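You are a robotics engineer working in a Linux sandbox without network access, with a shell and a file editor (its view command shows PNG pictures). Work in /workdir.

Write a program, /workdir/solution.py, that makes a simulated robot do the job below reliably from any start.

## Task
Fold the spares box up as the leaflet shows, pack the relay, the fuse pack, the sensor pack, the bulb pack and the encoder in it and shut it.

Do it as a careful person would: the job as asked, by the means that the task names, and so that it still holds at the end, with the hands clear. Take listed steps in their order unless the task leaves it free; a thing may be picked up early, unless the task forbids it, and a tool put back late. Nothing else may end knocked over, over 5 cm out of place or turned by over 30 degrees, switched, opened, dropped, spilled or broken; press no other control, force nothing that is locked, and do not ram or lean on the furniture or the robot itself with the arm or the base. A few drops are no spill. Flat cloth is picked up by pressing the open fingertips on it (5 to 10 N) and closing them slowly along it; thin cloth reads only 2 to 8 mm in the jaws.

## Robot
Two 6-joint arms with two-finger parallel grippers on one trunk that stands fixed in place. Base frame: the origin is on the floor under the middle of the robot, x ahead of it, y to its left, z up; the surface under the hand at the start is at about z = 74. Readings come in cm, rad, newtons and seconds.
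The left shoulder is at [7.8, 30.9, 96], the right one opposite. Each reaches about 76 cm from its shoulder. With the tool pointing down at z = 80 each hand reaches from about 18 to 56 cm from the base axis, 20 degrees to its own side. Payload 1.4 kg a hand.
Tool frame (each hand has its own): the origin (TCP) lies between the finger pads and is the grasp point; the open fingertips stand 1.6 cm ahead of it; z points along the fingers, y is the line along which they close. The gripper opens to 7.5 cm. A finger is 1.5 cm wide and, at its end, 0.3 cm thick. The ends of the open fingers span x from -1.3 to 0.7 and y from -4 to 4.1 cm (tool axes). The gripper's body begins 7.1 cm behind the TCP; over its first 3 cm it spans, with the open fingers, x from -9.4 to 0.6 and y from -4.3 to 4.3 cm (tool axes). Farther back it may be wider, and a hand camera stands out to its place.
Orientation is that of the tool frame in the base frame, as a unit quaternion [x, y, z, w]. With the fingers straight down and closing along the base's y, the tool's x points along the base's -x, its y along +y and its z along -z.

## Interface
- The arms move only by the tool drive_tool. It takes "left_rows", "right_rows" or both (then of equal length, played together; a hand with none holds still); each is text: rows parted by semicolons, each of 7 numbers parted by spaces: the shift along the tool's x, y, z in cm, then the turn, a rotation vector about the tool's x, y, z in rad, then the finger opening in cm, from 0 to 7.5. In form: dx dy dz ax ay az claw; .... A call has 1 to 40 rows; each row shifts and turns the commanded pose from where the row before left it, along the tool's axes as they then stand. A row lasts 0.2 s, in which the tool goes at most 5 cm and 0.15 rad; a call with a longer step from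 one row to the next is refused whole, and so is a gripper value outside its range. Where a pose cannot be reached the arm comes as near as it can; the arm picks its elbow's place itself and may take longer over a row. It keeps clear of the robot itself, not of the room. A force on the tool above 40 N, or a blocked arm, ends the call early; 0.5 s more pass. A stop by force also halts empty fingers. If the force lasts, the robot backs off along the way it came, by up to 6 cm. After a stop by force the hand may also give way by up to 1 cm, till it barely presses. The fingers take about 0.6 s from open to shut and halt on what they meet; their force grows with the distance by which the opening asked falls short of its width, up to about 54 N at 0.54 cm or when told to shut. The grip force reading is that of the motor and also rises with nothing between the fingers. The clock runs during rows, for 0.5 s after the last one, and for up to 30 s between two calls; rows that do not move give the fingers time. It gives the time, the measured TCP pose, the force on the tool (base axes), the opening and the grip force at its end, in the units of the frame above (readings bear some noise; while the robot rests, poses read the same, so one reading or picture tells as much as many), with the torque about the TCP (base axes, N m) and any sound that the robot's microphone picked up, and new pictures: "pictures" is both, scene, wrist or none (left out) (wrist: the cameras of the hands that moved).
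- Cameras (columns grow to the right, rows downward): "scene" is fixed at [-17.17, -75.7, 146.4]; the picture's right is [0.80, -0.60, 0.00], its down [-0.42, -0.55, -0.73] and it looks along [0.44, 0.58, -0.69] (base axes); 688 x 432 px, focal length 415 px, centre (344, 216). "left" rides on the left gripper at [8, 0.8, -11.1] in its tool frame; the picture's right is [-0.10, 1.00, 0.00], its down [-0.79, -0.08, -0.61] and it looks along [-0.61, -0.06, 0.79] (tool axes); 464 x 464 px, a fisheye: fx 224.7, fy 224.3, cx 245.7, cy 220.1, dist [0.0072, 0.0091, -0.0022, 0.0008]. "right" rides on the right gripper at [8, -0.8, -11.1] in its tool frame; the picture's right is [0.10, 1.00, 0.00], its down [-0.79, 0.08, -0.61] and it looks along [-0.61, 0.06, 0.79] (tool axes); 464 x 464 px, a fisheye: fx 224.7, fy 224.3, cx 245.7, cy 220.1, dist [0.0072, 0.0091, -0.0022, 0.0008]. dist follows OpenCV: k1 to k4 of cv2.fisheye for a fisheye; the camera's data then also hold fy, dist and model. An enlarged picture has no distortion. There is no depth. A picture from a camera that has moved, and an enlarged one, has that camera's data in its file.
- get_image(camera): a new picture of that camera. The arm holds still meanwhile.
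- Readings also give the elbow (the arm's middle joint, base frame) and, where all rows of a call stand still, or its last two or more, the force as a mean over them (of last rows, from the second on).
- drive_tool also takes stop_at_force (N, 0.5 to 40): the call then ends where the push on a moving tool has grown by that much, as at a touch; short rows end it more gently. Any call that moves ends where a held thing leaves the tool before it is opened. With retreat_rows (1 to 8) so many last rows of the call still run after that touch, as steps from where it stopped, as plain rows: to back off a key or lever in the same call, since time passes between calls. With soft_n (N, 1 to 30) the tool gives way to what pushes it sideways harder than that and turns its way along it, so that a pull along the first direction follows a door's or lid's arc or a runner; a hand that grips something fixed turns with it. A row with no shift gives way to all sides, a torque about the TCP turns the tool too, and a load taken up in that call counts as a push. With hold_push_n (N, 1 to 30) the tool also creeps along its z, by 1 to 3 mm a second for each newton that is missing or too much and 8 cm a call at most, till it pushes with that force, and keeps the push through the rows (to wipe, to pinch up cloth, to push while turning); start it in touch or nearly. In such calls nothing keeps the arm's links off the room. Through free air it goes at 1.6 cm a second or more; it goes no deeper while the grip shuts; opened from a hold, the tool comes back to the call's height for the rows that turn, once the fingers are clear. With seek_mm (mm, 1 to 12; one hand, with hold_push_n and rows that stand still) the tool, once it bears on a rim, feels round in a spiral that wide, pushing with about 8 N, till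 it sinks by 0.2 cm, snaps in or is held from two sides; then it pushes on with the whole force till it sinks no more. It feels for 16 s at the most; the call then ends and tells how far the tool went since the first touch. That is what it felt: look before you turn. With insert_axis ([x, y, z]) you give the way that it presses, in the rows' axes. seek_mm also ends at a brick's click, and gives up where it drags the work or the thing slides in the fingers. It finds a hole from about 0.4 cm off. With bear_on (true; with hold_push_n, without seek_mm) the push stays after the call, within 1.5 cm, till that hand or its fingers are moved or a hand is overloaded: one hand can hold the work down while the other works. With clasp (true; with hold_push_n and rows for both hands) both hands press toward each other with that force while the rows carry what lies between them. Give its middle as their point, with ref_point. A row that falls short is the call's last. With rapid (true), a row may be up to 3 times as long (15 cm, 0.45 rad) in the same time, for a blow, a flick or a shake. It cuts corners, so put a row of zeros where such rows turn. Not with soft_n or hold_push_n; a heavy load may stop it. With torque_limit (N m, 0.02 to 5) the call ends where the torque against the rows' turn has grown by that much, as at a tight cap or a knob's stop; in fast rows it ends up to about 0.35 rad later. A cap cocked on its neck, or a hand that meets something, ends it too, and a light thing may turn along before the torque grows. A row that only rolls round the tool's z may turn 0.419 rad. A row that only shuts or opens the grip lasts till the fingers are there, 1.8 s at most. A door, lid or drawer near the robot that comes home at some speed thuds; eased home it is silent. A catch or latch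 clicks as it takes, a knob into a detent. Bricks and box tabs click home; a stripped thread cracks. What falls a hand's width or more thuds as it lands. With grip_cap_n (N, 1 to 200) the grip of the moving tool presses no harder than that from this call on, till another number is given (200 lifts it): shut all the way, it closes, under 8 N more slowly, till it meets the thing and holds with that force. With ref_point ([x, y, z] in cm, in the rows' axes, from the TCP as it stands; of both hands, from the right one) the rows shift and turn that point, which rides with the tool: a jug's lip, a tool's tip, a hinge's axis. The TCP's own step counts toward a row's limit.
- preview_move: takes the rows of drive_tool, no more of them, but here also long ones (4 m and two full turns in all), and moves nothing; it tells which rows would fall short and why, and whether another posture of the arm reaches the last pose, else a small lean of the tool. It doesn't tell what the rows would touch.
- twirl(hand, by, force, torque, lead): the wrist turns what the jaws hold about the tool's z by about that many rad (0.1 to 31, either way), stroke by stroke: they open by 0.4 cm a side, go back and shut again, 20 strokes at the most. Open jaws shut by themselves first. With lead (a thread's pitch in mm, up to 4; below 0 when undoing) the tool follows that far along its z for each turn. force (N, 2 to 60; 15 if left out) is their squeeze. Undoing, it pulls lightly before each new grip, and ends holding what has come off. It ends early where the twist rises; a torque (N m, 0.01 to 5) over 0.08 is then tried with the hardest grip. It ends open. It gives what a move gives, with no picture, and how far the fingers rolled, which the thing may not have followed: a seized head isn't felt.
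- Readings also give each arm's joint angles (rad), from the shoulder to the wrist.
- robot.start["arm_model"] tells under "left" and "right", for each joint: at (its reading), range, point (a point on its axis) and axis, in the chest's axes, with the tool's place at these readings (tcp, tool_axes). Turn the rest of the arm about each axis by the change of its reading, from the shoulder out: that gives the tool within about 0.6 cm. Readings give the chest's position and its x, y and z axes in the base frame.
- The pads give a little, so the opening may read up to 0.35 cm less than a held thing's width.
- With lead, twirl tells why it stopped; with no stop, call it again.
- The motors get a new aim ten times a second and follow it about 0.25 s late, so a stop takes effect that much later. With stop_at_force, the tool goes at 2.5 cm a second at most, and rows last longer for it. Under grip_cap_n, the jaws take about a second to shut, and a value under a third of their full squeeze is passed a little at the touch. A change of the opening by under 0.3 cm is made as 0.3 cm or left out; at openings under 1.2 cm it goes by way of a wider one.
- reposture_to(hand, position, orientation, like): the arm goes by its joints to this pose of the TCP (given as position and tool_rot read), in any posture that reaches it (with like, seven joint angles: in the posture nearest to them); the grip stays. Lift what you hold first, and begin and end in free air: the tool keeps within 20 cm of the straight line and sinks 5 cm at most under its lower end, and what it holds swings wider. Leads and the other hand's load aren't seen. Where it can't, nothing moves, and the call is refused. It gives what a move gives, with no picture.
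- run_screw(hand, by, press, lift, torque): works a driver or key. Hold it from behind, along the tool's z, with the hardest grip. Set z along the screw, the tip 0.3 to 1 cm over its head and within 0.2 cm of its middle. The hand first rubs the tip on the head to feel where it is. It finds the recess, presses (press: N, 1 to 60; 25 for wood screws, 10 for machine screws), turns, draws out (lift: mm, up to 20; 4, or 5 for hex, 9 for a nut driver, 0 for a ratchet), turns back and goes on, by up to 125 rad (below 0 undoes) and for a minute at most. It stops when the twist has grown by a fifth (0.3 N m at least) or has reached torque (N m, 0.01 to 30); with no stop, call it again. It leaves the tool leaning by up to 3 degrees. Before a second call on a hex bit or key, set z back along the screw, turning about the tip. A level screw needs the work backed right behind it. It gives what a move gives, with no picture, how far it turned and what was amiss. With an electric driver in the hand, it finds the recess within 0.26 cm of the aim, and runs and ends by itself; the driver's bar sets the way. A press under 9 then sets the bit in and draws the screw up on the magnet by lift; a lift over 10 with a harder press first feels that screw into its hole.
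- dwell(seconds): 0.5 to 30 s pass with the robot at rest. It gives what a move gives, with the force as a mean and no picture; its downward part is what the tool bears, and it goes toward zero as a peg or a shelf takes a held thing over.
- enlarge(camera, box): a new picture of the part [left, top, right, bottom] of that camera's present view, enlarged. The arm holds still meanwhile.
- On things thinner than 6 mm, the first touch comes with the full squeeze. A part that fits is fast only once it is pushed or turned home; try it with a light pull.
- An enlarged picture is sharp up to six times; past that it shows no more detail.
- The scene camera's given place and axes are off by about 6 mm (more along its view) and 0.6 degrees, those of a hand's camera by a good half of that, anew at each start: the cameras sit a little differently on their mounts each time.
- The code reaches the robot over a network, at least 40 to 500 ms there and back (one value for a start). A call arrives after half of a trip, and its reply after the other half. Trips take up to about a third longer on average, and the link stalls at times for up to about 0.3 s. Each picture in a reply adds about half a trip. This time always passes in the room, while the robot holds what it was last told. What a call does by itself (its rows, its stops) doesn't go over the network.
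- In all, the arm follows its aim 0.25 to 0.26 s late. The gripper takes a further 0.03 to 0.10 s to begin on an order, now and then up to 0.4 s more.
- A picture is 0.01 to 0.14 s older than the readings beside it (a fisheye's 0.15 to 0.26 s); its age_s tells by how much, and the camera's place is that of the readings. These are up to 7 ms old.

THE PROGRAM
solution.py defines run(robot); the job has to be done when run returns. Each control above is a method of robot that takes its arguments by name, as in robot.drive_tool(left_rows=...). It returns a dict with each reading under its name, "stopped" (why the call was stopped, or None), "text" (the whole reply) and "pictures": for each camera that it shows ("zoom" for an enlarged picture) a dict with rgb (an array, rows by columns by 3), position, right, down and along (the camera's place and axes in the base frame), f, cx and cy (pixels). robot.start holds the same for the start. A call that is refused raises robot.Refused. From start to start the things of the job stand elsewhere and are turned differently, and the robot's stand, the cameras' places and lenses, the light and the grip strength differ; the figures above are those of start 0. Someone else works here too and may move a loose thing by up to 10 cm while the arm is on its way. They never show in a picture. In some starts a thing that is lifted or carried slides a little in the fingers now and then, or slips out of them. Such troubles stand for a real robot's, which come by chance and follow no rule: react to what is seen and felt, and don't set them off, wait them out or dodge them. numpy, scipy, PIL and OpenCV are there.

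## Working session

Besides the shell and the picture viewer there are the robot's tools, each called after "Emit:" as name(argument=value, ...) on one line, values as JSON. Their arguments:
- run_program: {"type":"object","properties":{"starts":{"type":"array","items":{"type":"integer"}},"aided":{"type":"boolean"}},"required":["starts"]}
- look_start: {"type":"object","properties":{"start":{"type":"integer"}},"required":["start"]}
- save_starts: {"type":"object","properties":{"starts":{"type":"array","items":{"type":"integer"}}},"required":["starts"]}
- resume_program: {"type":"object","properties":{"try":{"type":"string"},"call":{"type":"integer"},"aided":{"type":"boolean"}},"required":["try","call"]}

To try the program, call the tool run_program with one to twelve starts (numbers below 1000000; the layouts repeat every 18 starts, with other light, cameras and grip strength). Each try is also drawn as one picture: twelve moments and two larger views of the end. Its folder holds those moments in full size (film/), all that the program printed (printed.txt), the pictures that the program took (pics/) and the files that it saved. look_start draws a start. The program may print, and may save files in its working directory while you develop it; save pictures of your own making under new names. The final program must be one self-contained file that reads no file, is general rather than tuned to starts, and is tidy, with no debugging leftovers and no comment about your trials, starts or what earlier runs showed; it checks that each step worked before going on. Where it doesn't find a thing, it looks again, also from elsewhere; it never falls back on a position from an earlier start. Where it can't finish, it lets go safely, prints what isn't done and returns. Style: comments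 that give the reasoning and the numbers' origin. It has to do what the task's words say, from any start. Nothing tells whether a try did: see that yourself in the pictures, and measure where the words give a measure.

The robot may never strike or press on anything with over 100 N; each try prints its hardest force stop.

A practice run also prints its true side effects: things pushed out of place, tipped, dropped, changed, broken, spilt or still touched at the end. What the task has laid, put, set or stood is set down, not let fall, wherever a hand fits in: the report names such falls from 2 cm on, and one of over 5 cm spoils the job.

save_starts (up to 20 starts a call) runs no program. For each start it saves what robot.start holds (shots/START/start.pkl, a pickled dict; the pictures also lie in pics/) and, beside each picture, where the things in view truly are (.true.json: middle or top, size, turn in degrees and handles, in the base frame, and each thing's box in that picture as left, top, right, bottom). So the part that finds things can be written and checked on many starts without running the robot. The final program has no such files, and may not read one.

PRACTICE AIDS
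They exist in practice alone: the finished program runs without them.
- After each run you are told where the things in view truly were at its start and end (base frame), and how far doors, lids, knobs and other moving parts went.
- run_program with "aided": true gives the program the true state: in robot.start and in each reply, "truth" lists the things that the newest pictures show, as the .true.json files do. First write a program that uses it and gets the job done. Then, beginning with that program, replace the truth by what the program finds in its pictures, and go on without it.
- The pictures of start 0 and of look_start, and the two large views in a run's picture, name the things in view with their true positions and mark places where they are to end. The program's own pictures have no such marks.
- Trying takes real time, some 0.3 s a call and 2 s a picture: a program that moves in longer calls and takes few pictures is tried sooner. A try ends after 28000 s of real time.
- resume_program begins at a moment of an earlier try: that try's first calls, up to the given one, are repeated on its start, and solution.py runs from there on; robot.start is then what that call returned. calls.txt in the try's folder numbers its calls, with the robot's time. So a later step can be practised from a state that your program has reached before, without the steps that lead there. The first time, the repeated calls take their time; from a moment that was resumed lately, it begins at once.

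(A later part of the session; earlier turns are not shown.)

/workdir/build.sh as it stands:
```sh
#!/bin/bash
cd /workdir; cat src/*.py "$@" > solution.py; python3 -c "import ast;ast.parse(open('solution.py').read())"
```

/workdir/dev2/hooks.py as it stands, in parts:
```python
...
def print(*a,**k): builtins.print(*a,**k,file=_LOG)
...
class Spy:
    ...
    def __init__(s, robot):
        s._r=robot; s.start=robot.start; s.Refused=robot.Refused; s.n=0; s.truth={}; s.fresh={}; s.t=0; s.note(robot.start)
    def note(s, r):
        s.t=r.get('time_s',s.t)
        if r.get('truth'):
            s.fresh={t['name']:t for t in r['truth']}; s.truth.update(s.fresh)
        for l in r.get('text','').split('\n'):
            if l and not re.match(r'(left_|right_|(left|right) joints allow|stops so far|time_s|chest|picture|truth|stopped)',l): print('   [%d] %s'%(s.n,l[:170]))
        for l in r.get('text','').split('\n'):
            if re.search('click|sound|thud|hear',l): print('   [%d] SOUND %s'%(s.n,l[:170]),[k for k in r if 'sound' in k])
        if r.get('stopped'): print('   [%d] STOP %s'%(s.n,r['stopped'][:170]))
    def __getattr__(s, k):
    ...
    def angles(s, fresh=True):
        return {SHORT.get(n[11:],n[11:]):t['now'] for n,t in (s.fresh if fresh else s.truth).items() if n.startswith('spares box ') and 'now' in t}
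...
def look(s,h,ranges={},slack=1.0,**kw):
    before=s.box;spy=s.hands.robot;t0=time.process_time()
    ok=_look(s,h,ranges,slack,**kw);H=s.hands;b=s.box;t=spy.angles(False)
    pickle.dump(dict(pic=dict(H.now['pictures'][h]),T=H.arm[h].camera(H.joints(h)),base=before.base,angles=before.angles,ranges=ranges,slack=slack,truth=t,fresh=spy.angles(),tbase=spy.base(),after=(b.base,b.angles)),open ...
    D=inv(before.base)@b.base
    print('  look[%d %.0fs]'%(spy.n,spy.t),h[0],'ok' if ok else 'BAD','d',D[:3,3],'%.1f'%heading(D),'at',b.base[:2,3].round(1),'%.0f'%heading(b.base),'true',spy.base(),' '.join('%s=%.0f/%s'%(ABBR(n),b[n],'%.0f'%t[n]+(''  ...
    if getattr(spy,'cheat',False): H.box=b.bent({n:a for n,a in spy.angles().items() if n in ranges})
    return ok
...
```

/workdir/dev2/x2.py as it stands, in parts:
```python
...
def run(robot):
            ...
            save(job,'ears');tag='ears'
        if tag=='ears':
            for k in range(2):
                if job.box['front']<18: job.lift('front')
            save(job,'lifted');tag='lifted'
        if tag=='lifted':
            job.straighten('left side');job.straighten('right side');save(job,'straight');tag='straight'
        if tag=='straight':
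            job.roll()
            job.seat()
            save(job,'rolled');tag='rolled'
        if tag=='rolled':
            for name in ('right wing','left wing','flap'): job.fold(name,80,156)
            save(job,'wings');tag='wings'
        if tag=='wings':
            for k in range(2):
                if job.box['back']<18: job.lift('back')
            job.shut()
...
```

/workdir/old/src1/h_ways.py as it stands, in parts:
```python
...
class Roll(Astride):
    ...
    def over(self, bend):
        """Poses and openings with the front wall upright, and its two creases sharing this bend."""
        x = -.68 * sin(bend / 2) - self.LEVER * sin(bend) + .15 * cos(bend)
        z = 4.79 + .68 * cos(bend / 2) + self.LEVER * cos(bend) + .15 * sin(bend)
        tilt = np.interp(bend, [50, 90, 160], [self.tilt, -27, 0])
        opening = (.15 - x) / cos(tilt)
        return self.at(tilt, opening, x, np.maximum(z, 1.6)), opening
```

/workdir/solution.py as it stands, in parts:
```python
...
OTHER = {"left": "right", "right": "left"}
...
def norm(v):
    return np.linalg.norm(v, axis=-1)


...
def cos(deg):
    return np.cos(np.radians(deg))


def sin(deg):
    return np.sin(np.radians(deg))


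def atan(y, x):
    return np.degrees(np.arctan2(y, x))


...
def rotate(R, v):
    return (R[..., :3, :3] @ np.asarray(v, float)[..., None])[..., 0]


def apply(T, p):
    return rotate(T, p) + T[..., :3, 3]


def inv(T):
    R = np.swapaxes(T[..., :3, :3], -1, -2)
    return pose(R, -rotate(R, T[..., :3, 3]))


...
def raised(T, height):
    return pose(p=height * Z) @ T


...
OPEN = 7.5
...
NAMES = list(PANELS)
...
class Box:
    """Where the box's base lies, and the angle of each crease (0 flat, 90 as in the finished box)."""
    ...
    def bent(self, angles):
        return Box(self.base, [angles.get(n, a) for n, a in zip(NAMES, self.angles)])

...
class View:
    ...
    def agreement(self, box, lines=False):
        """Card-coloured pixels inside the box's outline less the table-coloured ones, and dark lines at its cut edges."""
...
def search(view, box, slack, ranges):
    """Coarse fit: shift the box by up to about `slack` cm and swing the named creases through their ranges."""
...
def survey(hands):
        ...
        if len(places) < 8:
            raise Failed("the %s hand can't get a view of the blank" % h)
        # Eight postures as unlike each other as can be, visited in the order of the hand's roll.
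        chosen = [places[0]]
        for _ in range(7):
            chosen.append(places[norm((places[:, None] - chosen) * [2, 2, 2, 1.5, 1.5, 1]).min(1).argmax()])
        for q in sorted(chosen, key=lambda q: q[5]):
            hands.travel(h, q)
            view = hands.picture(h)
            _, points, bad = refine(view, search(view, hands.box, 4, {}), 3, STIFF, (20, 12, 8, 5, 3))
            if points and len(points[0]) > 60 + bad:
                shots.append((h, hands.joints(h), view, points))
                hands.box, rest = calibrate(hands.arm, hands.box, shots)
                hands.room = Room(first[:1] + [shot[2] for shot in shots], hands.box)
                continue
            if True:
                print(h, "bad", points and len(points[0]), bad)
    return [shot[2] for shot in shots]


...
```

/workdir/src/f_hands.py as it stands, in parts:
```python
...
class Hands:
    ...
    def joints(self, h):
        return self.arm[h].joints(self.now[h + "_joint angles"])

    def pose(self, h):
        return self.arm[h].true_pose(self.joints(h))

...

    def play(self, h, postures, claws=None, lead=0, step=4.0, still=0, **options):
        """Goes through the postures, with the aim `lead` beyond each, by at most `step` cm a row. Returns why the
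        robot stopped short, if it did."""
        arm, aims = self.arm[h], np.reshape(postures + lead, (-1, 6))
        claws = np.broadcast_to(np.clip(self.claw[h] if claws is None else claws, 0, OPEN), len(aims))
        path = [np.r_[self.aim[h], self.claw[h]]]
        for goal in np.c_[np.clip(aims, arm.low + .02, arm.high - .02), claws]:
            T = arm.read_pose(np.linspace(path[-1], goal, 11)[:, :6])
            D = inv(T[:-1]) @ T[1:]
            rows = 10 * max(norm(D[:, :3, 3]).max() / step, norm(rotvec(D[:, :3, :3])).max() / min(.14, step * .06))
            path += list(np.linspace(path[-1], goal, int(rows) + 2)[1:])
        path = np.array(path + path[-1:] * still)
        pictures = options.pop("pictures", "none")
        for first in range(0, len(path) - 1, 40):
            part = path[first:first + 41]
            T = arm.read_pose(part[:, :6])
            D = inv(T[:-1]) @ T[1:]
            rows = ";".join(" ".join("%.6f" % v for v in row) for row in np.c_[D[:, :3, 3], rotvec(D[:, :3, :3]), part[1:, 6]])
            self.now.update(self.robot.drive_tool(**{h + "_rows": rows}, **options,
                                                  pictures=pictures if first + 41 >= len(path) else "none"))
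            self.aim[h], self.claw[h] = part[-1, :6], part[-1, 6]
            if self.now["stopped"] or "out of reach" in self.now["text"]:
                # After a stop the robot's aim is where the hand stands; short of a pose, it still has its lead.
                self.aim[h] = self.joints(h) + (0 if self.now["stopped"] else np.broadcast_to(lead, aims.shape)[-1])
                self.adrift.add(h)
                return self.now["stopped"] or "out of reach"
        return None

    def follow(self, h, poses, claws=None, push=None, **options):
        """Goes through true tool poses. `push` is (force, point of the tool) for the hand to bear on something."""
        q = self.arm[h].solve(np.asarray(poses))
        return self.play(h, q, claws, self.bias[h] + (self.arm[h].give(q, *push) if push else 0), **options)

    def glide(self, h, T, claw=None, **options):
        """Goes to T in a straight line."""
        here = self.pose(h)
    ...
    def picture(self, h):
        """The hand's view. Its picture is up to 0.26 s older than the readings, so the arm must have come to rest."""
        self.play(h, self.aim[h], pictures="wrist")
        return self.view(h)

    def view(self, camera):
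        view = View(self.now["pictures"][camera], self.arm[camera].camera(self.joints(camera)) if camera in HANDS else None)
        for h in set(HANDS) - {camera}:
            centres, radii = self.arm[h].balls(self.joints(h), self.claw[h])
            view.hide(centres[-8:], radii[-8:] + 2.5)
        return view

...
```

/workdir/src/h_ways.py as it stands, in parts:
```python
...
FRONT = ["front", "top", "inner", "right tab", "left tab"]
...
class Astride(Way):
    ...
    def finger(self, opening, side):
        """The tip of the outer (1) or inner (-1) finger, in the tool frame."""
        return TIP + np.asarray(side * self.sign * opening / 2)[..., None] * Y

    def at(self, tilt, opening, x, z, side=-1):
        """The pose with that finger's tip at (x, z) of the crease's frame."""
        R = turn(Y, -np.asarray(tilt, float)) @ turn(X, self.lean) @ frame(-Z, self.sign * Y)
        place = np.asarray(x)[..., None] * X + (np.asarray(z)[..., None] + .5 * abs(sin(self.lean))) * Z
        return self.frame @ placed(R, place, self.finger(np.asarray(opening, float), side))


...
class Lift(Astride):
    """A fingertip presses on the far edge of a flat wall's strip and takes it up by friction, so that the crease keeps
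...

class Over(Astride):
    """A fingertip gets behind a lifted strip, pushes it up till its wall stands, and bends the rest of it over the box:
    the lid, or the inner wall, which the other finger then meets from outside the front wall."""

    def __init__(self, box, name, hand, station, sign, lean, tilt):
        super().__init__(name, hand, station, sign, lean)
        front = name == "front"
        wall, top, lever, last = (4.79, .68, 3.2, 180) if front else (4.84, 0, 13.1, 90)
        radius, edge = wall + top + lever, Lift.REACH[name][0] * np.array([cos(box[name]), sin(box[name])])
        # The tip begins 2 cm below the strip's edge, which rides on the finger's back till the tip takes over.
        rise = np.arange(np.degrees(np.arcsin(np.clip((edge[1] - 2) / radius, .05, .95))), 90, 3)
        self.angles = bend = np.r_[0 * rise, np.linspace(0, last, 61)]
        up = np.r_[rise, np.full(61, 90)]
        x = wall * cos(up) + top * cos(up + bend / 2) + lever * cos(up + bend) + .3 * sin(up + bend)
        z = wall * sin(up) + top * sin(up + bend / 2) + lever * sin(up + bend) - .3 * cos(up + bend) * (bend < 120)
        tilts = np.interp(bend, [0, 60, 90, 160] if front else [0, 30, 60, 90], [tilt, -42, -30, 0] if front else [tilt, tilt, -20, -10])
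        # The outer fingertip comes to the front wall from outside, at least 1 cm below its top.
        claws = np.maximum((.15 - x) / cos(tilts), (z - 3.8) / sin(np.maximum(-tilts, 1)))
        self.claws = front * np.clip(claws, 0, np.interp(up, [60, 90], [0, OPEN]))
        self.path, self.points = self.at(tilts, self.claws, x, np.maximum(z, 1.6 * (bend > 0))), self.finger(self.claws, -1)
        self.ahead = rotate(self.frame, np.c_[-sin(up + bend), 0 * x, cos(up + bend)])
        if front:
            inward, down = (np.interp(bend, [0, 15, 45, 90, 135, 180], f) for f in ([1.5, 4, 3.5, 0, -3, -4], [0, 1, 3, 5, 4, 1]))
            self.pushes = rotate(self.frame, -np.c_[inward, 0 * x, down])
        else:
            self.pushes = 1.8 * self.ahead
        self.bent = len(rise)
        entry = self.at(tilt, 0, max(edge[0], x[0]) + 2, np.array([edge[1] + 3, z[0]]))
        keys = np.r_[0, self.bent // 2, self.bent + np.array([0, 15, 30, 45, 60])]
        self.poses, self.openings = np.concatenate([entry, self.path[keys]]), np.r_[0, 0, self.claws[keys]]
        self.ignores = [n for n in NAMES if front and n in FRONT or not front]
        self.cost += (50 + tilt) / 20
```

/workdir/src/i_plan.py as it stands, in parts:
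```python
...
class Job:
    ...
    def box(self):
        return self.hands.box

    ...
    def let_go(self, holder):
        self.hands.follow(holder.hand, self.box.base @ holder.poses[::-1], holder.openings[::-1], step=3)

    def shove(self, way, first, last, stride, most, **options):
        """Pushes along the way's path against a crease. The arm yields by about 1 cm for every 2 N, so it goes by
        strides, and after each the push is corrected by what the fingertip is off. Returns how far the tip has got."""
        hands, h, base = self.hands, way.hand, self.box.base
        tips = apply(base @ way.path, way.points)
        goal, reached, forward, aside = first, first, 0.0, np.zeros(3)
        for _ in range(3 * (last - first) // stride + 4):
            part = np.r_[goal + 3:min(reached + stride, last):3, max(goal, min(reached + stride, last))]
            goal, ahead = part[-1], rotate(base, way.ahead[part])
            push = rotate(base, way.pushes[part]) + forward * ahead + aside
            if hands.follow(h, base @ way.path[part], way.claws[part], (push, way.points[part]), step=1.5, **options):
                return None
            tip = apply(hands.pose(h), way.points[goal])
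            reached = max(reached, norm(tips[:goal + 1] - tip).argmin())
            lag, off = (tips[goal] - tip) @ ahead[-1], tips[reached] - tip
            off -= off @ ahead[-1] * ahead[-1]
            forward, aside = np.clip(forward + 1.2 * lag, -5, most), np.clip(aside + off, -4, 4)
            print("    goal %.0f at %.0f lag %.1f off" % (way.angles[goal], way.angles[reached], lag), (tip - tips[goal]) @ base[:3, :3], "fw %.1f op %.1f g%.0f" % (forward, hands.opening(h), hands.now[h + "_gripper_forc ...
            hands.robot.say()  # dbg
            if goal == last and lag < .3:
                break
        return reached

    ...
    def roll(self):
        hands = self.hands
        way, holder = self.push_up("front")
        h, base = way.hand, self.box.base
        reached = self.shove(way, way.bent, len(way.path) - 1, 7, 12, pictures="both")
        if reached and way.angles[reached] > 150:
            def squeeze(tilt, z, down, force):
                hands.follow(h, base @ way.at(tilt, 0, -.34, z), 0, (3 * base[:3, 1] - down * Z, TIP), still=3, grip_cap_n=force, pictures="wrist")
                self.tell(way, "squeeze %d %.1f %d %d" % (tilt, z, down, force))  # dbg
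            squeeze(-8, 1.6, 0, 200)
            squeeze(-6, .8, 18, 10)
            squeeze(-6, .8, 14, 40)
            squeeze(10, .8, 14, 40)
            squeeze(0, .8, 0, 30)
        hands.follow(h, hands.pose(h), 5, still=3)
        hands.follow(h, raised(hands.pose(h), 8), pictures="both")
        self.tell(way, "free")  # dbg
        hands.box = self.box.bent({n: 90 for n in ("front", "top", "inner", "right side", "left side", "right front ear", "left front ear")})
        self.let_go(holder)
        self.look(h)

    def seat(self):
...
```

```bash
cd /workdir; python3 - <<'E'
p='src/h_ways.py';s=open(p).read()
a=s.index("class Over(Astride):")
s=s[:a]+'''class Over(Astride):
    """A fingertip gets behind a lifted strip, pushes it up till its wall stands, and bends the rest of it over the box:
    the lid, or the inner wall, which the other finger then meets from outside the front wall."""

    def __init__(self, box, name, hand, station, sign, lean, tilt):
        super().__init__(name, hand, station, sign, lean)
        front = name == "front"
        wall, top, lever, last = (4.79, .68, 3.2, 180) if front else (4.84, 0, 13.1, 90)
        first = np.clip(box["top"] + box["inner"] if front else box["lid"], 0, last - 30)
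        way = lambda deg: np.stack([cos(deg), 0 * deg, sin(deg)], -1)
        strip = lambda up, bend, out: wall * way(up) + top * way(up + bend / 2) + out * way(up + bend)
        edge = strip(box[name], first, Lift.REACH[name][0] - wall - top)
        # Under a straight strip the tip begins 2 cm below the edge, which rides on the finger's back till the tip takes over.
        rise = np.arange(3.0, 90, 3)
        rise = rise[(rise > box[name] - 6) & (first + rise > 60) | (strip(rise, first, lever)[:, 2] > edge[2] - 2) & (first < 30)]
        self.angles = bend = np.r_[first + 0 * rise, np.linspace(first, last, int((last - first) / last * 60) + 1)]
        up = np.r_[rise, np.full(len(bend) - len(rise), 90)]
        tips = strip(up, bend, lever) + .3 * way(up + np.minimum(bend, 120) - 90)
        tilts = np.interp(bend, [0, 60, 90, 160] if front else [0, 30, 60, 90], [tilt, -42, -30, 0] if front else [tilt, tilt, -20, -10])
        tilts = np.maximum(tilts + up - 90, tilt)
        # The outer fingertip stays 1 cm below the front wall's top, and off the wall unless it is needed to push it up:
        # the robot stops whenever a grip is made and lost again.
        claws = np.maximum((np.where(up < 90, .15, 1) - (tips * way(up - 90)).sum(1)) / np.maximum(sin(up - tilts), .3),
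                           ((tips * way(up)).sum(1) - 3.8) / np.maximum(-cos(up - tilts), .1))
        self.claws = front * np.clip(np.minimum(claws, (tips[:, 2] - 2.5) / sin(np.maximum(-tilts, 1)) + 9 * (bend > 90)), 0, OPEN)
        self.path, self.points = self.at(tilts, self.claws, tips[:, 0], np.maximum(tips[:, 2], 1.6 * (bend > 90))), self.finger(self.claws, -1)
        self.ahead = rotate(self.frame, way(up + bend + 90))
        if front:
            inward, down = (np.interp(bend, [0, 15, 45, 90, 135, 180], f) for f in ([1.5, 3.5, 2.5, 0, -2, -4], [0, 0, 1, 5, 6, 3]))
            self.pushes = rotate(self.frame, -np.c_[inward, 0 * bend, down])
        else:
            self.pushes = 1.8 * self.ahead
        self.bent = len(rise)
        start = tips[0] + 1.5 * way(max(up[0] + first, 90) - 90)
        claw = min(self.claws[0] + 2.5 * (first > 60), OPEN)
        entry = self.at(tilts[0], claw, max(edge[0] + 2, start[0]), np.array([max(edge[2], start[2]) + 3, start[2]]))
        keys = np.r_[0, self.bent // 2, np.linspace(self.bent, len(bend) - 1, 5).astype(int)]
        self.poses, self.openings = np.concatenate([entry, self.path[keys]]), np.r_[claw, claw, self.claws[keys]]
        self.ignores = [n for n in NAMES if front and n in FRONT or not front]
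        self.cost += (50 + tilt) / 20
'''
open(p,'w').write(s)
p='src/f_hands.py';s=open(p).read()
s=s.replace('''                self.adrift.add(h)
                return self.now["stopped"] or "out of reach"
''','''                self.adrift.add(h)
                why = self.now["stopped"] or "out of reach"
                if self.now["stopped"] and not again:
                    # The same goes for the other hand, which so loses its push if it is holding the box down.
                    other, aim = OTHER[h], self.aim[OTHER[h]]
                    self.aim[other] = self.joints(other)
                    self.adrift.add(other)
                    if norm(aim - self.aim[other]) > .1:
                        self.play(other, aim, step=1.2, again=True)
                return why
''').replace("step=4.0, still=0, **options):","step=4.0, still=0, again=False, **options):")
open(p,'w').write(s)
p='src/i_plan.py';s=open(p).read()
s=s.replace('''            if hands.follow(h, base @ way.path[part], way.claws[part], (push, way.points[part]), step=1.5, **options):
                return None
''','''            stopped = hands.follow(h, base @ way.path[part], way.claws[part], (push, way.points[part]), step=1.5, **options)
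            if stopped and "held thing" not in stopped:
                return None
''')
s=s.replace('''        hands.box = self.box.bent({n: 90 for n in ("front", "top", "inner", "right side", "left side", "right front ear", "left front ear")})
        self.let_go(holder)
        self.look(h)
''','''        view = hands.picture(h)
        done = self.box.bent({n: 90 for n in ("front", "top", "inner", "right side", "left side", "right front ear", "left front ear")})
        sprung = search(view, self.box.bent({"front": 52, "top": 50, "inner": 40}), .5, {"inner": (-40, 90), "front": (20, 75)})
        print("   rolled? %.0f sprung %.0f" % (view.agreement(search(view, done, .5, {}), True), view.agreement(sprung, True)), sprung.angles[1:4])  # dbg
        hands.box = max(search(view, done, .5, {}), sprung, key=lambda box: view.agreement(box, True))
        self.let_go(holder)
        self.look(h)
''')
s=s.replace("hands.follow(h, raised(hands.pose(h), 8), pictures=\"both\")\n        self.tell(way, \"free\")  # dbg\n        view","hands.follow(h, raised(hands.pose(h), 10), pictures=\"both\")\n        self.tell(way, \"free\")  # dbg\n        view")
open(p,'w').write(s)
p='dev2/hooks.py';s=open(p).read()
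s=s.replace("print('   [%d] STOP %s'%(s.n,r['stopped'][:170]))","print('   [%d] STOP %s'%(s.n,r['stopped'][:170]),getattr(s,'ff',None),r.get('left_force'),r.get('right_force'))\n        s.ff=(r.get('left_force'),r.get('right_force'))")
s=s.replace("s._r=robot; s.start","s.ff=None; s._r=robot; s.start")
open(p,'w').write(s)
p='dev2/x2.py';s=open(p).read()
s=s.replace("            job.roll()\n","            for k in range(3):\n                if job.box['front']<80: job.roll()\n")
open(p,'w').write(s)
E
./build.sh dev2/hooks.py dev2/x2.py; cd tools; cat > t5.py <<'E'
from common import *
import os;os.chdir('/tmp')
exec(open('/workdir/solution.py').read());print=builtins.print
for name,st in (('front',dict(front=25)),('front',dict(front=52,top=49,inner=18)),('front',dict(front=52,top=52,inner=59)),('back',dict(back=35))):
    w=Over(Box(np.eye(4)).bent(st),name,'left',0,1,0,-42);F=inv(w.frame);print(st,w.bent)
    P=F@np.concatenate([w.poses[:2],w.path]);C=np.r_[w.openings[:2],w.claws]
    for k in [0,1,*range(2,len(P),8),len(P)-1]:
        print('  ',k-2,apply(P[k],w.finger(C[k],-1))[::2],apply(P[k],w.finger(C[k],1))[::2],'%.0f'%atan(P[k][0,2],-P[k][2,2]),'%.1f'%C[k])
E
python3 t5.py
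```

```text
{'front': 25} 24
   -2 [11.19  7.29] [11.19  7.29] -42 0.0
   -1 [11.19  2.39] [11.19  2.39] -42 0.0
   0 [8.34 2.39] [8.34 2.39] -42 0.0
   8 [6.64 5.58] [10.06  2.5 ] -42 4.6
   16 [3.8 7.8] [9.37 2.78] -42 7.5
   24 [0.3  8.67] [5.71 3.8 ] -42 7.3
   32 [-1.17  8.5 ] [4.05 3.8 ] -42 7.0
   40 [-2.45  7.78] [1.96 3.8 ] -42 5.9
   48 [-3.35  6.61] [1.   3.31] -37 5.5
   56 [-3.72  5.21] [1.   2.76] -27 5.3
   64 [-3.51  3.79] [1.  2.4] -17 4.7
   72 [-2.68  2.67] [1.   2.23] -7 3.7
   80 [-1.49  1.99] [-1.49  1.99] 0 0.0
   84 [-0.83  1.85] [-0.83  1.85] 0 0.0
{'front': 52, 'top': 49, 'inner': 18} 14
   -2 [ 3.58 11.54] [9.16 6.52] -42 7.5
   -1 [3.58 7.89] [9.16 2.87] -42 7.5
   0 [2.23 7.26] [7.51 2.5 ] -42 7.1
   8 [-0.92  7.54] [4.65 2.52] -42 7.5
   16 [-3.38  6.55] [1.   3.28] -37 5.5
   24 [-3.72  5.12] [1.   2.73] -27 5.3
   32 [-3.46  3.69] [1.   2.38] -16 4.6
   40 [-2.57  2.58] [1.   2.22] -6 3.6
   48 [-1.34  1.94] [-1.34  1.94] 0 0.0
   51 [-0.83  1.85] [-0.83  1.85] 0 0.0
{'front': 52, 'top': 52, 'inner': 59} 14
   -2 [ 0.7  10.05] [6.28 5.03] -42 7.5
   -1 [0.7  7.05] [6.28 2.03] -42 7.5
   0 [0.17 5.65] [3.94 2.25] -42 5.1
   8 [-2.15  5.23] [1.02 2.66] -39 4.1
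   16 [-3.57  3.96] [1.   2.44] -18 4.8
   24 [-2.8   2.79] [1.   2.25] -8 3.8
   32 [-1.65  2.05] [-1.65  2.05] 0 0.0
   37 [-0.83  1.85] [-0.83  1.85] 0 0.0
{'back': 35} 19
   -2 [18.63 14.64] [18.63 14.64] -42 0.0
   -1 [18.63  9.52] [18.63  9.52] -42 0.0
   0 [15.21  9.52] [15.21  9.52] -42 0.0
   8 [10.02 14.88] [10.02 14.88] -42 0.0
   16 [ 3.1  17.67] [ 3.1  17.67] -42 0.0
   24 [-1.41 17.87] [-1.41 17.87] -42 0.0
   32 [-4.09 17.29] [-4.09 17.29] -42 0.0
   40 [-6.59 16.17] [-6.59 16.17] -41 0.0
   48 [-8.8  14.55] [-8.8  14.55] -32 0.0
   56 [-10.63  12.51] [-10.63  12.51] -23 0.0
   64 [-11.99  10.13] [-11.99  10.13] -18 0.0
   72 [-12.83   7.52] [-12.83   7.52] -14 0.0
   79 [-13.1    5.14] [-13.1    5.14] -10 0.0
```

```bash
cd /workdir; python3 - <<'E'
p='src/h_ways.py';s=open(p).read()
s=s.replace("np.clip(np.minimum(claws, (tips[:, 2] - 2.5) / sin(np.maximum(-tilts, 1)) + 9 * (bend > 90)), 0, OPEN)","np.clip(claws, 0, np.where(bend > 90, OPEN, np.clip((tips[:, 2] - 2.5) / sin(-tilt), 0, OPEN)))")
open(p,'w').write(s)
E
./build.sh dev2/hooks.py dev2/x2.py; cd tools; python3 t5.py | sed -n 10,14p
```

```text
   48 [-3.35  6.61] [1.   3.31] -37 5.5
   56 [-3.72  5.21] [1.   2.76] -27 5.3
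   64 [-3.51  3.79] [1.  2.4] -17 4.7
   72 [-2.68  2.67] [1.   2.23] -7 3.7
   80 [-1.49  1.99] [1.   1.99] 0 2.5
```

Emit:
resume_program(try="037_start17", call=273, aided=true)

```text
start 17: the program ran to its end; ended at 1075 s after 202 calls; force stops 2, the hardest at 40 N; side effects: none; picture: runs/041_start17/film.png
truly, at the start (base frame, cm): spares box middle [39.9, -12.5, 74.1], turned 154.0 degrees; relay middle [29.3, 21.8, 75.1], turned 90.0 degrees; spares box inside top [39.8, -12.7, 74.3], turned 154.0 degrees; fuse pack middle [22.9, 12.3, 74.9], turned 36.0 degrees; sensor pack middle [33.9, 12.2, 75.1], turned 84.0 degrees; bulb pack middle [66.1, 18.2, 75.0], turned -96.0 degrees; encoder middle [55.9, 17.6, 75.2], turned 4.0 degrees; spares box right side middle [29.0, -7.2, 74.1], turned to 0.0 degrees (shut 90.0, open 0.0); processor middle [41.1, 28.2, 76.0], turned -90.0 degrees; processor fan middle [30.1, 31.0, 74.7], turned -90.0 degrees; spares box right front ear middle [33.8, 2.4, 74.1], turned to -0.0 degrees (shut 90.0, open 0.0); spares box right back ear middle [24.4, -16.6, 74.1], turned to 0.0 degrees (shut 90.0, open 0.0); coin cell middle [47.1, 28.2, 76.0], turned -90.0 degrees; spares box front wall middle [44.5, -3.0, 74.1], turned to -0.0 degrees (shut 90.0, open 0.0); spares box back wall middle [35.2, -22.0, 74.1], turned to -0.0 degrees (shut 90.0, open 0.0); spares box wall top middle [45.7, -0.6, 74.1], turned to -0.0 degrees (shut 90.0, open 0.0)
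truly, at the end (base frame, cm): spares box middle [41.5, 0.2, 74.2], turned 158.0 degrees; relay middle [29.3, 21.8, 75.1], turned 90.0 degrees; spares box inside top [41.5, 0.0, 74.3], turned 158.0 degrees; fuse pack middle [20.0, 13.5, 74.9], turned 39.0 degrees; sensor pack middle [22.2, 11.4, 75.1], turned 39.0 degrees; bulb pack middle [66.1, 18.2, 75.0], turned -96.0 degrees; encoder middle [55.9, 17.6, 75.2], turned 4.0 degrees; spares box wall top middle [44.5, 7.5, 79.0], turned to 89.5 degrees (shut 90.0, open 0.0); spares box front wall middle [44.6, 7.8, 76.6], turned to 89.4 degrees (shut 90.0, open 0.0); spares box inner wall middle [44.3, 7.1, 76.6], turned to 89.6 degrees (shut 90.0, open 0.0); spares box left side middle [50.5, -3.4, 76.6], turned to 89.2 degrees (shut 90.0, open 0.0); spares box right side middle [32.6, 3.8, 76.6], turned to 90.7 degrees (shut 90.0, open 0.0); spares box left back ear middle [45.1, -9.8, 76.6], turned to 87.5 degrees (shut 90.0, open 0.0); spares box right back ear middle [32.3, -4.1, 76.5], turned to 99.6 degrees (shut 90.0, open 0.0); spares box back wall middle [37.6, -9.6, 74.2], turned to -0.4 degrees (shut 90.0, open 0.0); processor middle [41.1, 28.2, 76.0], turned -90.0 degrees
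truly, parts that move: spares box right side turns from 90 (shut) to 0 (open) degrees: 0 at the start, 0 to 91.2 on the way, 90.7 at the end; spares box right front ear turns from 90 (shut) to 0 (open) degrees: -0 at the start, -0 to 106.3 on the way, 89.6 at the end; spares box right back ear turns from 90 (shut) to 0 (open) degrees: 0 at the start, 0 to 100.1 on the way, 99.6 at the end; spares box front wall turns from 90 (shut) to 0 (open) degrees: -0 at the start, -0 to 91.2 on the way, 89.4 at the end; spares box back wall turns from 90 (shut) to 0 (open) degrees: -0 at the start, -1.5 to 0.3 on the way, -0.4 at the end; spares box wall top turns from 90 (shut) to 0 (open) degrees: -0 at the start, -0 to 97.8 on the way, 89.5 at the end; spares box inner wall turns from 90 (shut) to 0 (open) degrees: 0.8 at the start, 0.8 to 107.9 on the way, 89.6 at the end; spares box left back ear turns from 90 (shut) to 0 (open) degrees: 87.9 at the start, 87.5 to 87.9 on the way, 87.5 at the end
```

```bash
cd /workdir; sed -n '/goal 10/,$p' runs/041_start17/log.txt | sed -E 's/\([0-9., -]*\)//; s/[RL](be|fe|side)=[-0-9/?]*//g; s/ +/ /g' | cut -c1-220
```

```text
 goal 107 at 107 lag -0.0 off [ 0.06 -0.35 0.09] fw -0.7 op 5.1 g0 T[305 715s] top=66 inner=29 front=91 
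 goal 128 at 128 lag 0.1 off [-0.01 0.22 -0.08] fw -0.6 op 4.5 g0 T[306 716s] top=87 inner=28 front=91 
 goal 150 at 140 lag 0.6 off [-0.03 0.59 0.1 ] fw 0.1 op 3.3 g1 T[307 718s] top=98 inner=33 front=89 
 goal 162 at 153 lag 0.5 off [-0.12 0.51 0.19] fw 0.7 op 2.9 g0 T[308 719s] top=97 inner=44 front=89 
 [309] STOP stopped in row 2 (left hand): the held thing left the tool; the commanded pose is now the measured one ([-2.9, 0.8, 6.8], [-1.0, -0.6, 16.1]) [0.0, -0.4, 0.3] [0.6, 0.0, 1.4]
 goal 174 at 162 lag 0.7 off [-0.18 0.65 0.37] fw 1.5 op 2.2 g4 T[310 724s] top=97 inner=56 front=89 
 goal 180 at 174 lag 0.3 off [-0.17 0.35 0.28] fw 2.0 op 1.9 g6 T[311 725s] top=97 inner=61 front=89 
 goal 180 at 174 lag 0.4 off [-0.19 0.37 0.27] fw 2.4 op 1.9 g6 T[312 726s] top=97 inner=61 front=89 
 goal 180 at 174 lag 0.3 off [-0.23 0.33 0.3 ] fw 2.8 op 1.9 g6 T[313 727s] top=97 inner=61 front=89 
 goal 180 at 174 lag 0.3 off [-0.21 0.33 0.29] fw 3.2 op 1.9 g6 T[314 728s] top=97 inner=61 front=89 
 goal 180 at 174 lag 0.3 off [-0.2 0.33 0.25] fw 3.6 op 1.9 g6 T[315 729s] top=97 inner=62 front=89 
 goal 180 at 174 lag 0.3 off [-0.19 0.33 0.27] fw 4.0 op 1.9 g6 T[316 730s] top=97 inner=62 front=89 
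 goal 180 at 174 lag 0.3 off [-0.15 0.3 0.25] fw 4.3 op 1.9 g6 T[317 731s] top=97 inner=62 front=89 
 squeeze -8 1.6 0 200: in [-1.13 -0.12 2.45] out [-0.03 -0.13 2.31] tilt -7.3 op 1.11 g60 F [3 0 8] T[318 733s] top=71 inner=102 front=89 
 squeeze -6 0.8 18 10: in [-1.28 0.04 1.18] out [-0.03 0.03 1.04] tilt -6.5 op 1.26 g13 F [ 0 4 22] T[319 736s] inner=103 front=89 top=71 
 squeeze -6 0.8 14 40: in [-1.25 -0.04 1.22] out [-0.08 -0.05 1.09] tilt -6.5 op 1.18 g33 F [-3 5 18] T[320 737s] inner=103 front=89 top=71 
 squeeze 10 0.8 14 40: in [-1.09 -0.07 0.98] out [-0.03 -0.06 1.1 ] tilt 6.6 op 1.07 g38 F [-1 10 18] T[321 739s] inner=108 front=91 top=72 
 squeeze 0 0.8 0 30: in [-0.94 -0.21 1.22] out [-0.05 -0.21 1.23] tilt 0.5 op 0.89 g25 F [4 1 4] T[322 741s] inner=108 front=90 top=72 
 free: in [-3.16 -0.29 9.8 ] out [ 1.8 -0.29 9.79] tilt -0.1 op 4.96 g0 F [ 0 0 -2] T[324 744s] top=76 inner=102 front=90 
 rolled? 22974 sprung 22680 [ 74. 50. -28.]
 look[327 750s] l ok d [0.08 0.01 0.06] 0.3 at [40.9 -1.4] 159 true front=90/90 top=90/78 inner=90/101 back=2/0 Rwing=1/0 cpu0.2
 look[332 760s] l ok d [ 0.05 -0.03 -0.03] -0.2 at [40.9 -1.4] 159 true front=89/90 top=90/78 inner=90/101 back=2/0? Rwing=1/0? cpu0.1
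 [336] heard: click, click
 [336] SOUND heard: click, click []
 seat 8: in [-0.18 0.67 4.73] out [-0.18 0.67 4.73] tilt -0.0 op 0.00 g42 F [-3 0 11] T[336 765s] top=80 inner=98 front=90 
 seat 16: in [-0.18 0.66 4.58] out [-0.18 0.66 4.58] tilt -0.2 op 0.00 g41 F [-1 0 17] T[337 766s] top=83 inner=96 front=90 
 seat 24: in [-0.15 0.99 4.23] out [-0.15 0.99 4.23] tilt -0.1 op 0.00 g42 F [ 2 -1 24] T[338 768s] top=88 inner=91 front=90 
 look[340 770s] l ok d [ 0.02 -0.15 0.01] 0.3 at [40.9 -1.2] 160 true front=89/89 top=90/88 inner=90/91 back=2/0? Rwing=1/0? cpu0.2
CK 340 rolled 770s
Fold right wing right 23 1 15 42 inset 2.88
 look[343 780s] r ok d [ 0.32 -0.13 0. ] 0.2 at [40.7 -1. ] 160 true front=88/89? top=90/88? inner=90/91? lid=-1/0 cpu0.2
 [348] STOP stopped in row 1 (right hand): the force on the tool passed its limit at 40 N (the readings are from after the stop); the commanded pose is now the measured one ([2.4, 0.7, 1.4], [-0.8, 0.2, 30.9]) [0.4, -0.1
 [349] STOP stopped in row 21 (right hand): the held thing left the tool; the commanded pose is now the measured one ([0.4, -0.1, 0.1], [0.6, -0.2, 1.3]) [0.2, 0.7, -0.2] [0.2, 0.5, 0.9]
 look[352 796s] r ok d [-0.01 0.07 0.06] 0.4 at [40.6 -1. ] 160 true front=87/89? top=89/88? inner=90/91? back=1/-0 lid=-1/0 Rwing=27/27 cpu1.3
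Fold right wing right 23 1 15 42 inset 3.31
 look[365 819s] r ok d [ 0.04 -0.02 -0.05] 0.1 at [40.6 -1. ] 160 true front=86/89? top=89/88? inner=90/91? back=1/-0 lid=-2/0 Rwing=47/45 cpu1.4
Fold right wing right 19 1 0 42 inset 4.08
 look[375 848s] r ok d [-0.14 -0.06 0.02] 0.0 at [40.8 -1. ] 160 true front=86/89? top=89/88? inner=90/91? back=1/-0 lid=-2/0 Rwing=87/87 cpu1.2
Fold left wing right 19 -1 0 42 inset 2.88
 look[377 852s] r ok d [-0.07 0.35 -0.07] -0.1 at [40.7 -1.4] 160 true front=86/89? top=89/88? inner=90/91? lid=-1/0 Rwing=87/87 cpu0.1
 look[388 878s] r ok d [ 0.28 0.04 -0. ] -1.5 at [40.4 -1.3] 159 true front=86/89? top=89/88? inner=90/91? Rwing=87/87 Lwing=33/32 cpu1.5
Fold left wing right 19 -1 0 42 inset 3.48
 look[398 907s] r ok d [0.08 0.07 0.04] -0.3 at [40.3 -1.3] 158 true front=86/89? top=89/88? inner=90/91? Rwing=88/86 Lwing=91/85 cpu1.2
Fold flap right 0 -1 0 42 inset 2.94
 look[400 913s] r ok d [ 0.24 -0.1 -0.07] -0.0 at [40.1 -1.1] 158 true front=86/89? top=89/88? inner=90/91? flap=1/0 Rwing=87/86 Lwing=86/85 cpu0.2
 [405] STOP stopped in row 1 (right hand): the force on the tool passed its limit at 40 N (the readings are from after the stop); the commanded pose is now the measured one ([0.1, -0.1, -0.4], [-1.0, -2.3, 28.4]) [0.9, 1
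 look[410 932s] r ok d [-0.03 -0.22 0.07] -0.4 at [40.3 -1. ] 158 true front=86/89? top=89/88? inner=90/91? flap=35/34 Rwing=87/86 Lwing=86/85 cpu1.5
Fold flap right 0 -1 0 35 inset 3.64
 look[421 961s] r ok d [0.09 0.17 0.02] 0.2 at [40.1 -1.1] 158 true front=86/89? top=89/88? inner=90/91? flap=94/85 Rwing=86/86 Lwing=86/85 cpu1.1
CK 421 wings 961s
Lift back right cost 0.0 holder [ 0. -7.82 4.95] 0.0
 look[429 974s] r ok d [ 0.04 -0.4 -0.04] -0.0 at [40.2 -0.7] 158 true front=86/89 top=89/89 inner=90/90 flap=85/85 Rwing=86/86 Lwing=86/85 cpu0.2
 edge: in [12.51 -0.15 1.03] out [19.93 -0.16 -0.12] tilt -8.8 op 7.51 g1 F [-7 -4 5] T[433 980s] top=89 flap=85 inner=90 front=90 Rwing=86 Lwing=85 
 lifted: in [-4.84 0.01 19.57] out [ 2.52 0.03 18.33] tilt -9.5 op 7.47 g0 F [-6 -4 -3] T[434 987s] top=89 inner=90 front=89 back=-2
 look[437 995s] r ok d [-0.11 -0.37 -0.09] -0.4 at [40.5 -0.4] 158 true front=88/89 top=89/89 inner=90/90 back=14/-1 flap=87/85 Rwing=87/86? Lwing=88/85? cpu0.7
Lift back right cost 0.0 holder [ 0. -7.82 4.95] 0.0
 look[445 1006s] r ok d [-0.01 -0.76 0.05] 0.6 at [40.8 0.3] 158 true front=89/89 top=89/89 inner=90/90 back=0/-1? lid=2/20 flap=87/85 Rwing=88/86 Lwing=88/85 cpu0.2
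 edge: in [13.36 -0.13 0.81] out [20.81 -0.03 -0.12] tilt -7.1 op 7.51 g0 F [-4 -7 8] T[448 1011s] top=89 front=89 flap=85 inner=90 lid=6 Rwing=86 Lwing=85 
 lifted: in [-4.41 0.31 18.9 ] out [ 3.03 0.37 17.87] tilt -7.9 op 7.51 g0 F [-6 -4 -2] T[449 1018s] top=90 flap=85 inner=90 front=89 lid=78 Rwing=86 Lwing=85
 look[452 1026s] r ok d [0.07 0.17 0.1 ] -0.9 at [40.6 0.2] 157 true front=88/89 top=89/90 inner=90/90 back=45/-1? lid=1/39 flap=87/85 Rwing=87/86 Lwing=88/85? cpu1.1
Over back right cost 0.0 holder [ 3. -7.82 4.95] 1.0
 look[458 1040s] r BAD d [0. 0. 0.] -0.0 at [40.6 0.2] 157 true front=88/89 top=89/90 inner=90/90 back=45/-1? lid=1/31 flap=87/85 Rwing=87/86? Lwing=88/85 cpu0.3
 up: in [ 0.2 -0.32 18.12] out [ 0.2 -0.32 18.12] tilt -51.6 op 0.00 g46 F [-7 -2 0] T[462 1046s] top=90 front=89 inner=90 Lwing=85
 goal 25 at 24 lag 0.3 off [ 0.23 0.45 -0.2 ] fw 0.4 op 0.0 g46 T[463 1048s] top=90 front=89 inner=90 
 goal 48 at 48 lag -0.2 off [-0.34 -0.04 -0.22] fw 0.1 op 0.0 g45 T[464 1050s] top=90 front=89 inner=90 
 goal 49 at 49 lag -0.3 off [-0.02 -0.18 -0.19] fw -0.2 op 0.0 g46 T[465 1051s] top=90 front=89 inner=90 
 goal 57 at 57 lag -0.2 off [ 0.05 0.28 -0.42] fw -0.2 op 0.0 g46 T[467 1054s] top=90 front=89 inner=90 
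 goal 64 at 64 lag -0.3 off [-0.2 -0.11 -0.25] fw -0.6 op 0.0 g46 T[468 1056s] top=90 front=89 inner=90 
 goal 72 at 72 lag -0.1 off [-0.1 0.02 -0.07] fw -0.6 op 0.0 g46 T[469 1057s] top=90 inner=90 front=89 
 goal 79 at 79 lag -0.1 off [ 0.06 0.18 -0.15] fw -0.8 op 0.0 g46 T[470 1058s] top=90 inner=90 front=89 
 goal 87 at 87 lag -0.1 off [ 0.12 -0.02 -0.12] fw -0.9 op 0.0 g46 T[471 1059s] top=90 inner=90 front=89 
 goal 90 at 90 lag 0.0 off [-0.1 0.04 0.01] fw -0.9 op 0.0 g46 T[472 1060s] top=90 inner=90 front=89 
 pressed: in [-9.59 -0.81 0.81] out [-9.59 -0.81 0.81] tilt -2.1 op 0.00 g47 F [-3 -2 2] T[473 1062s] inner=90 front=89 top=90 
 free: in [-12.72 0.23 11.59] out [-12.72 0.23 11.59] tilt -9.0 op 0.00 g46 F [ 6 4 -1] T[475 1074s] top=90 front=89 inner=90 
```

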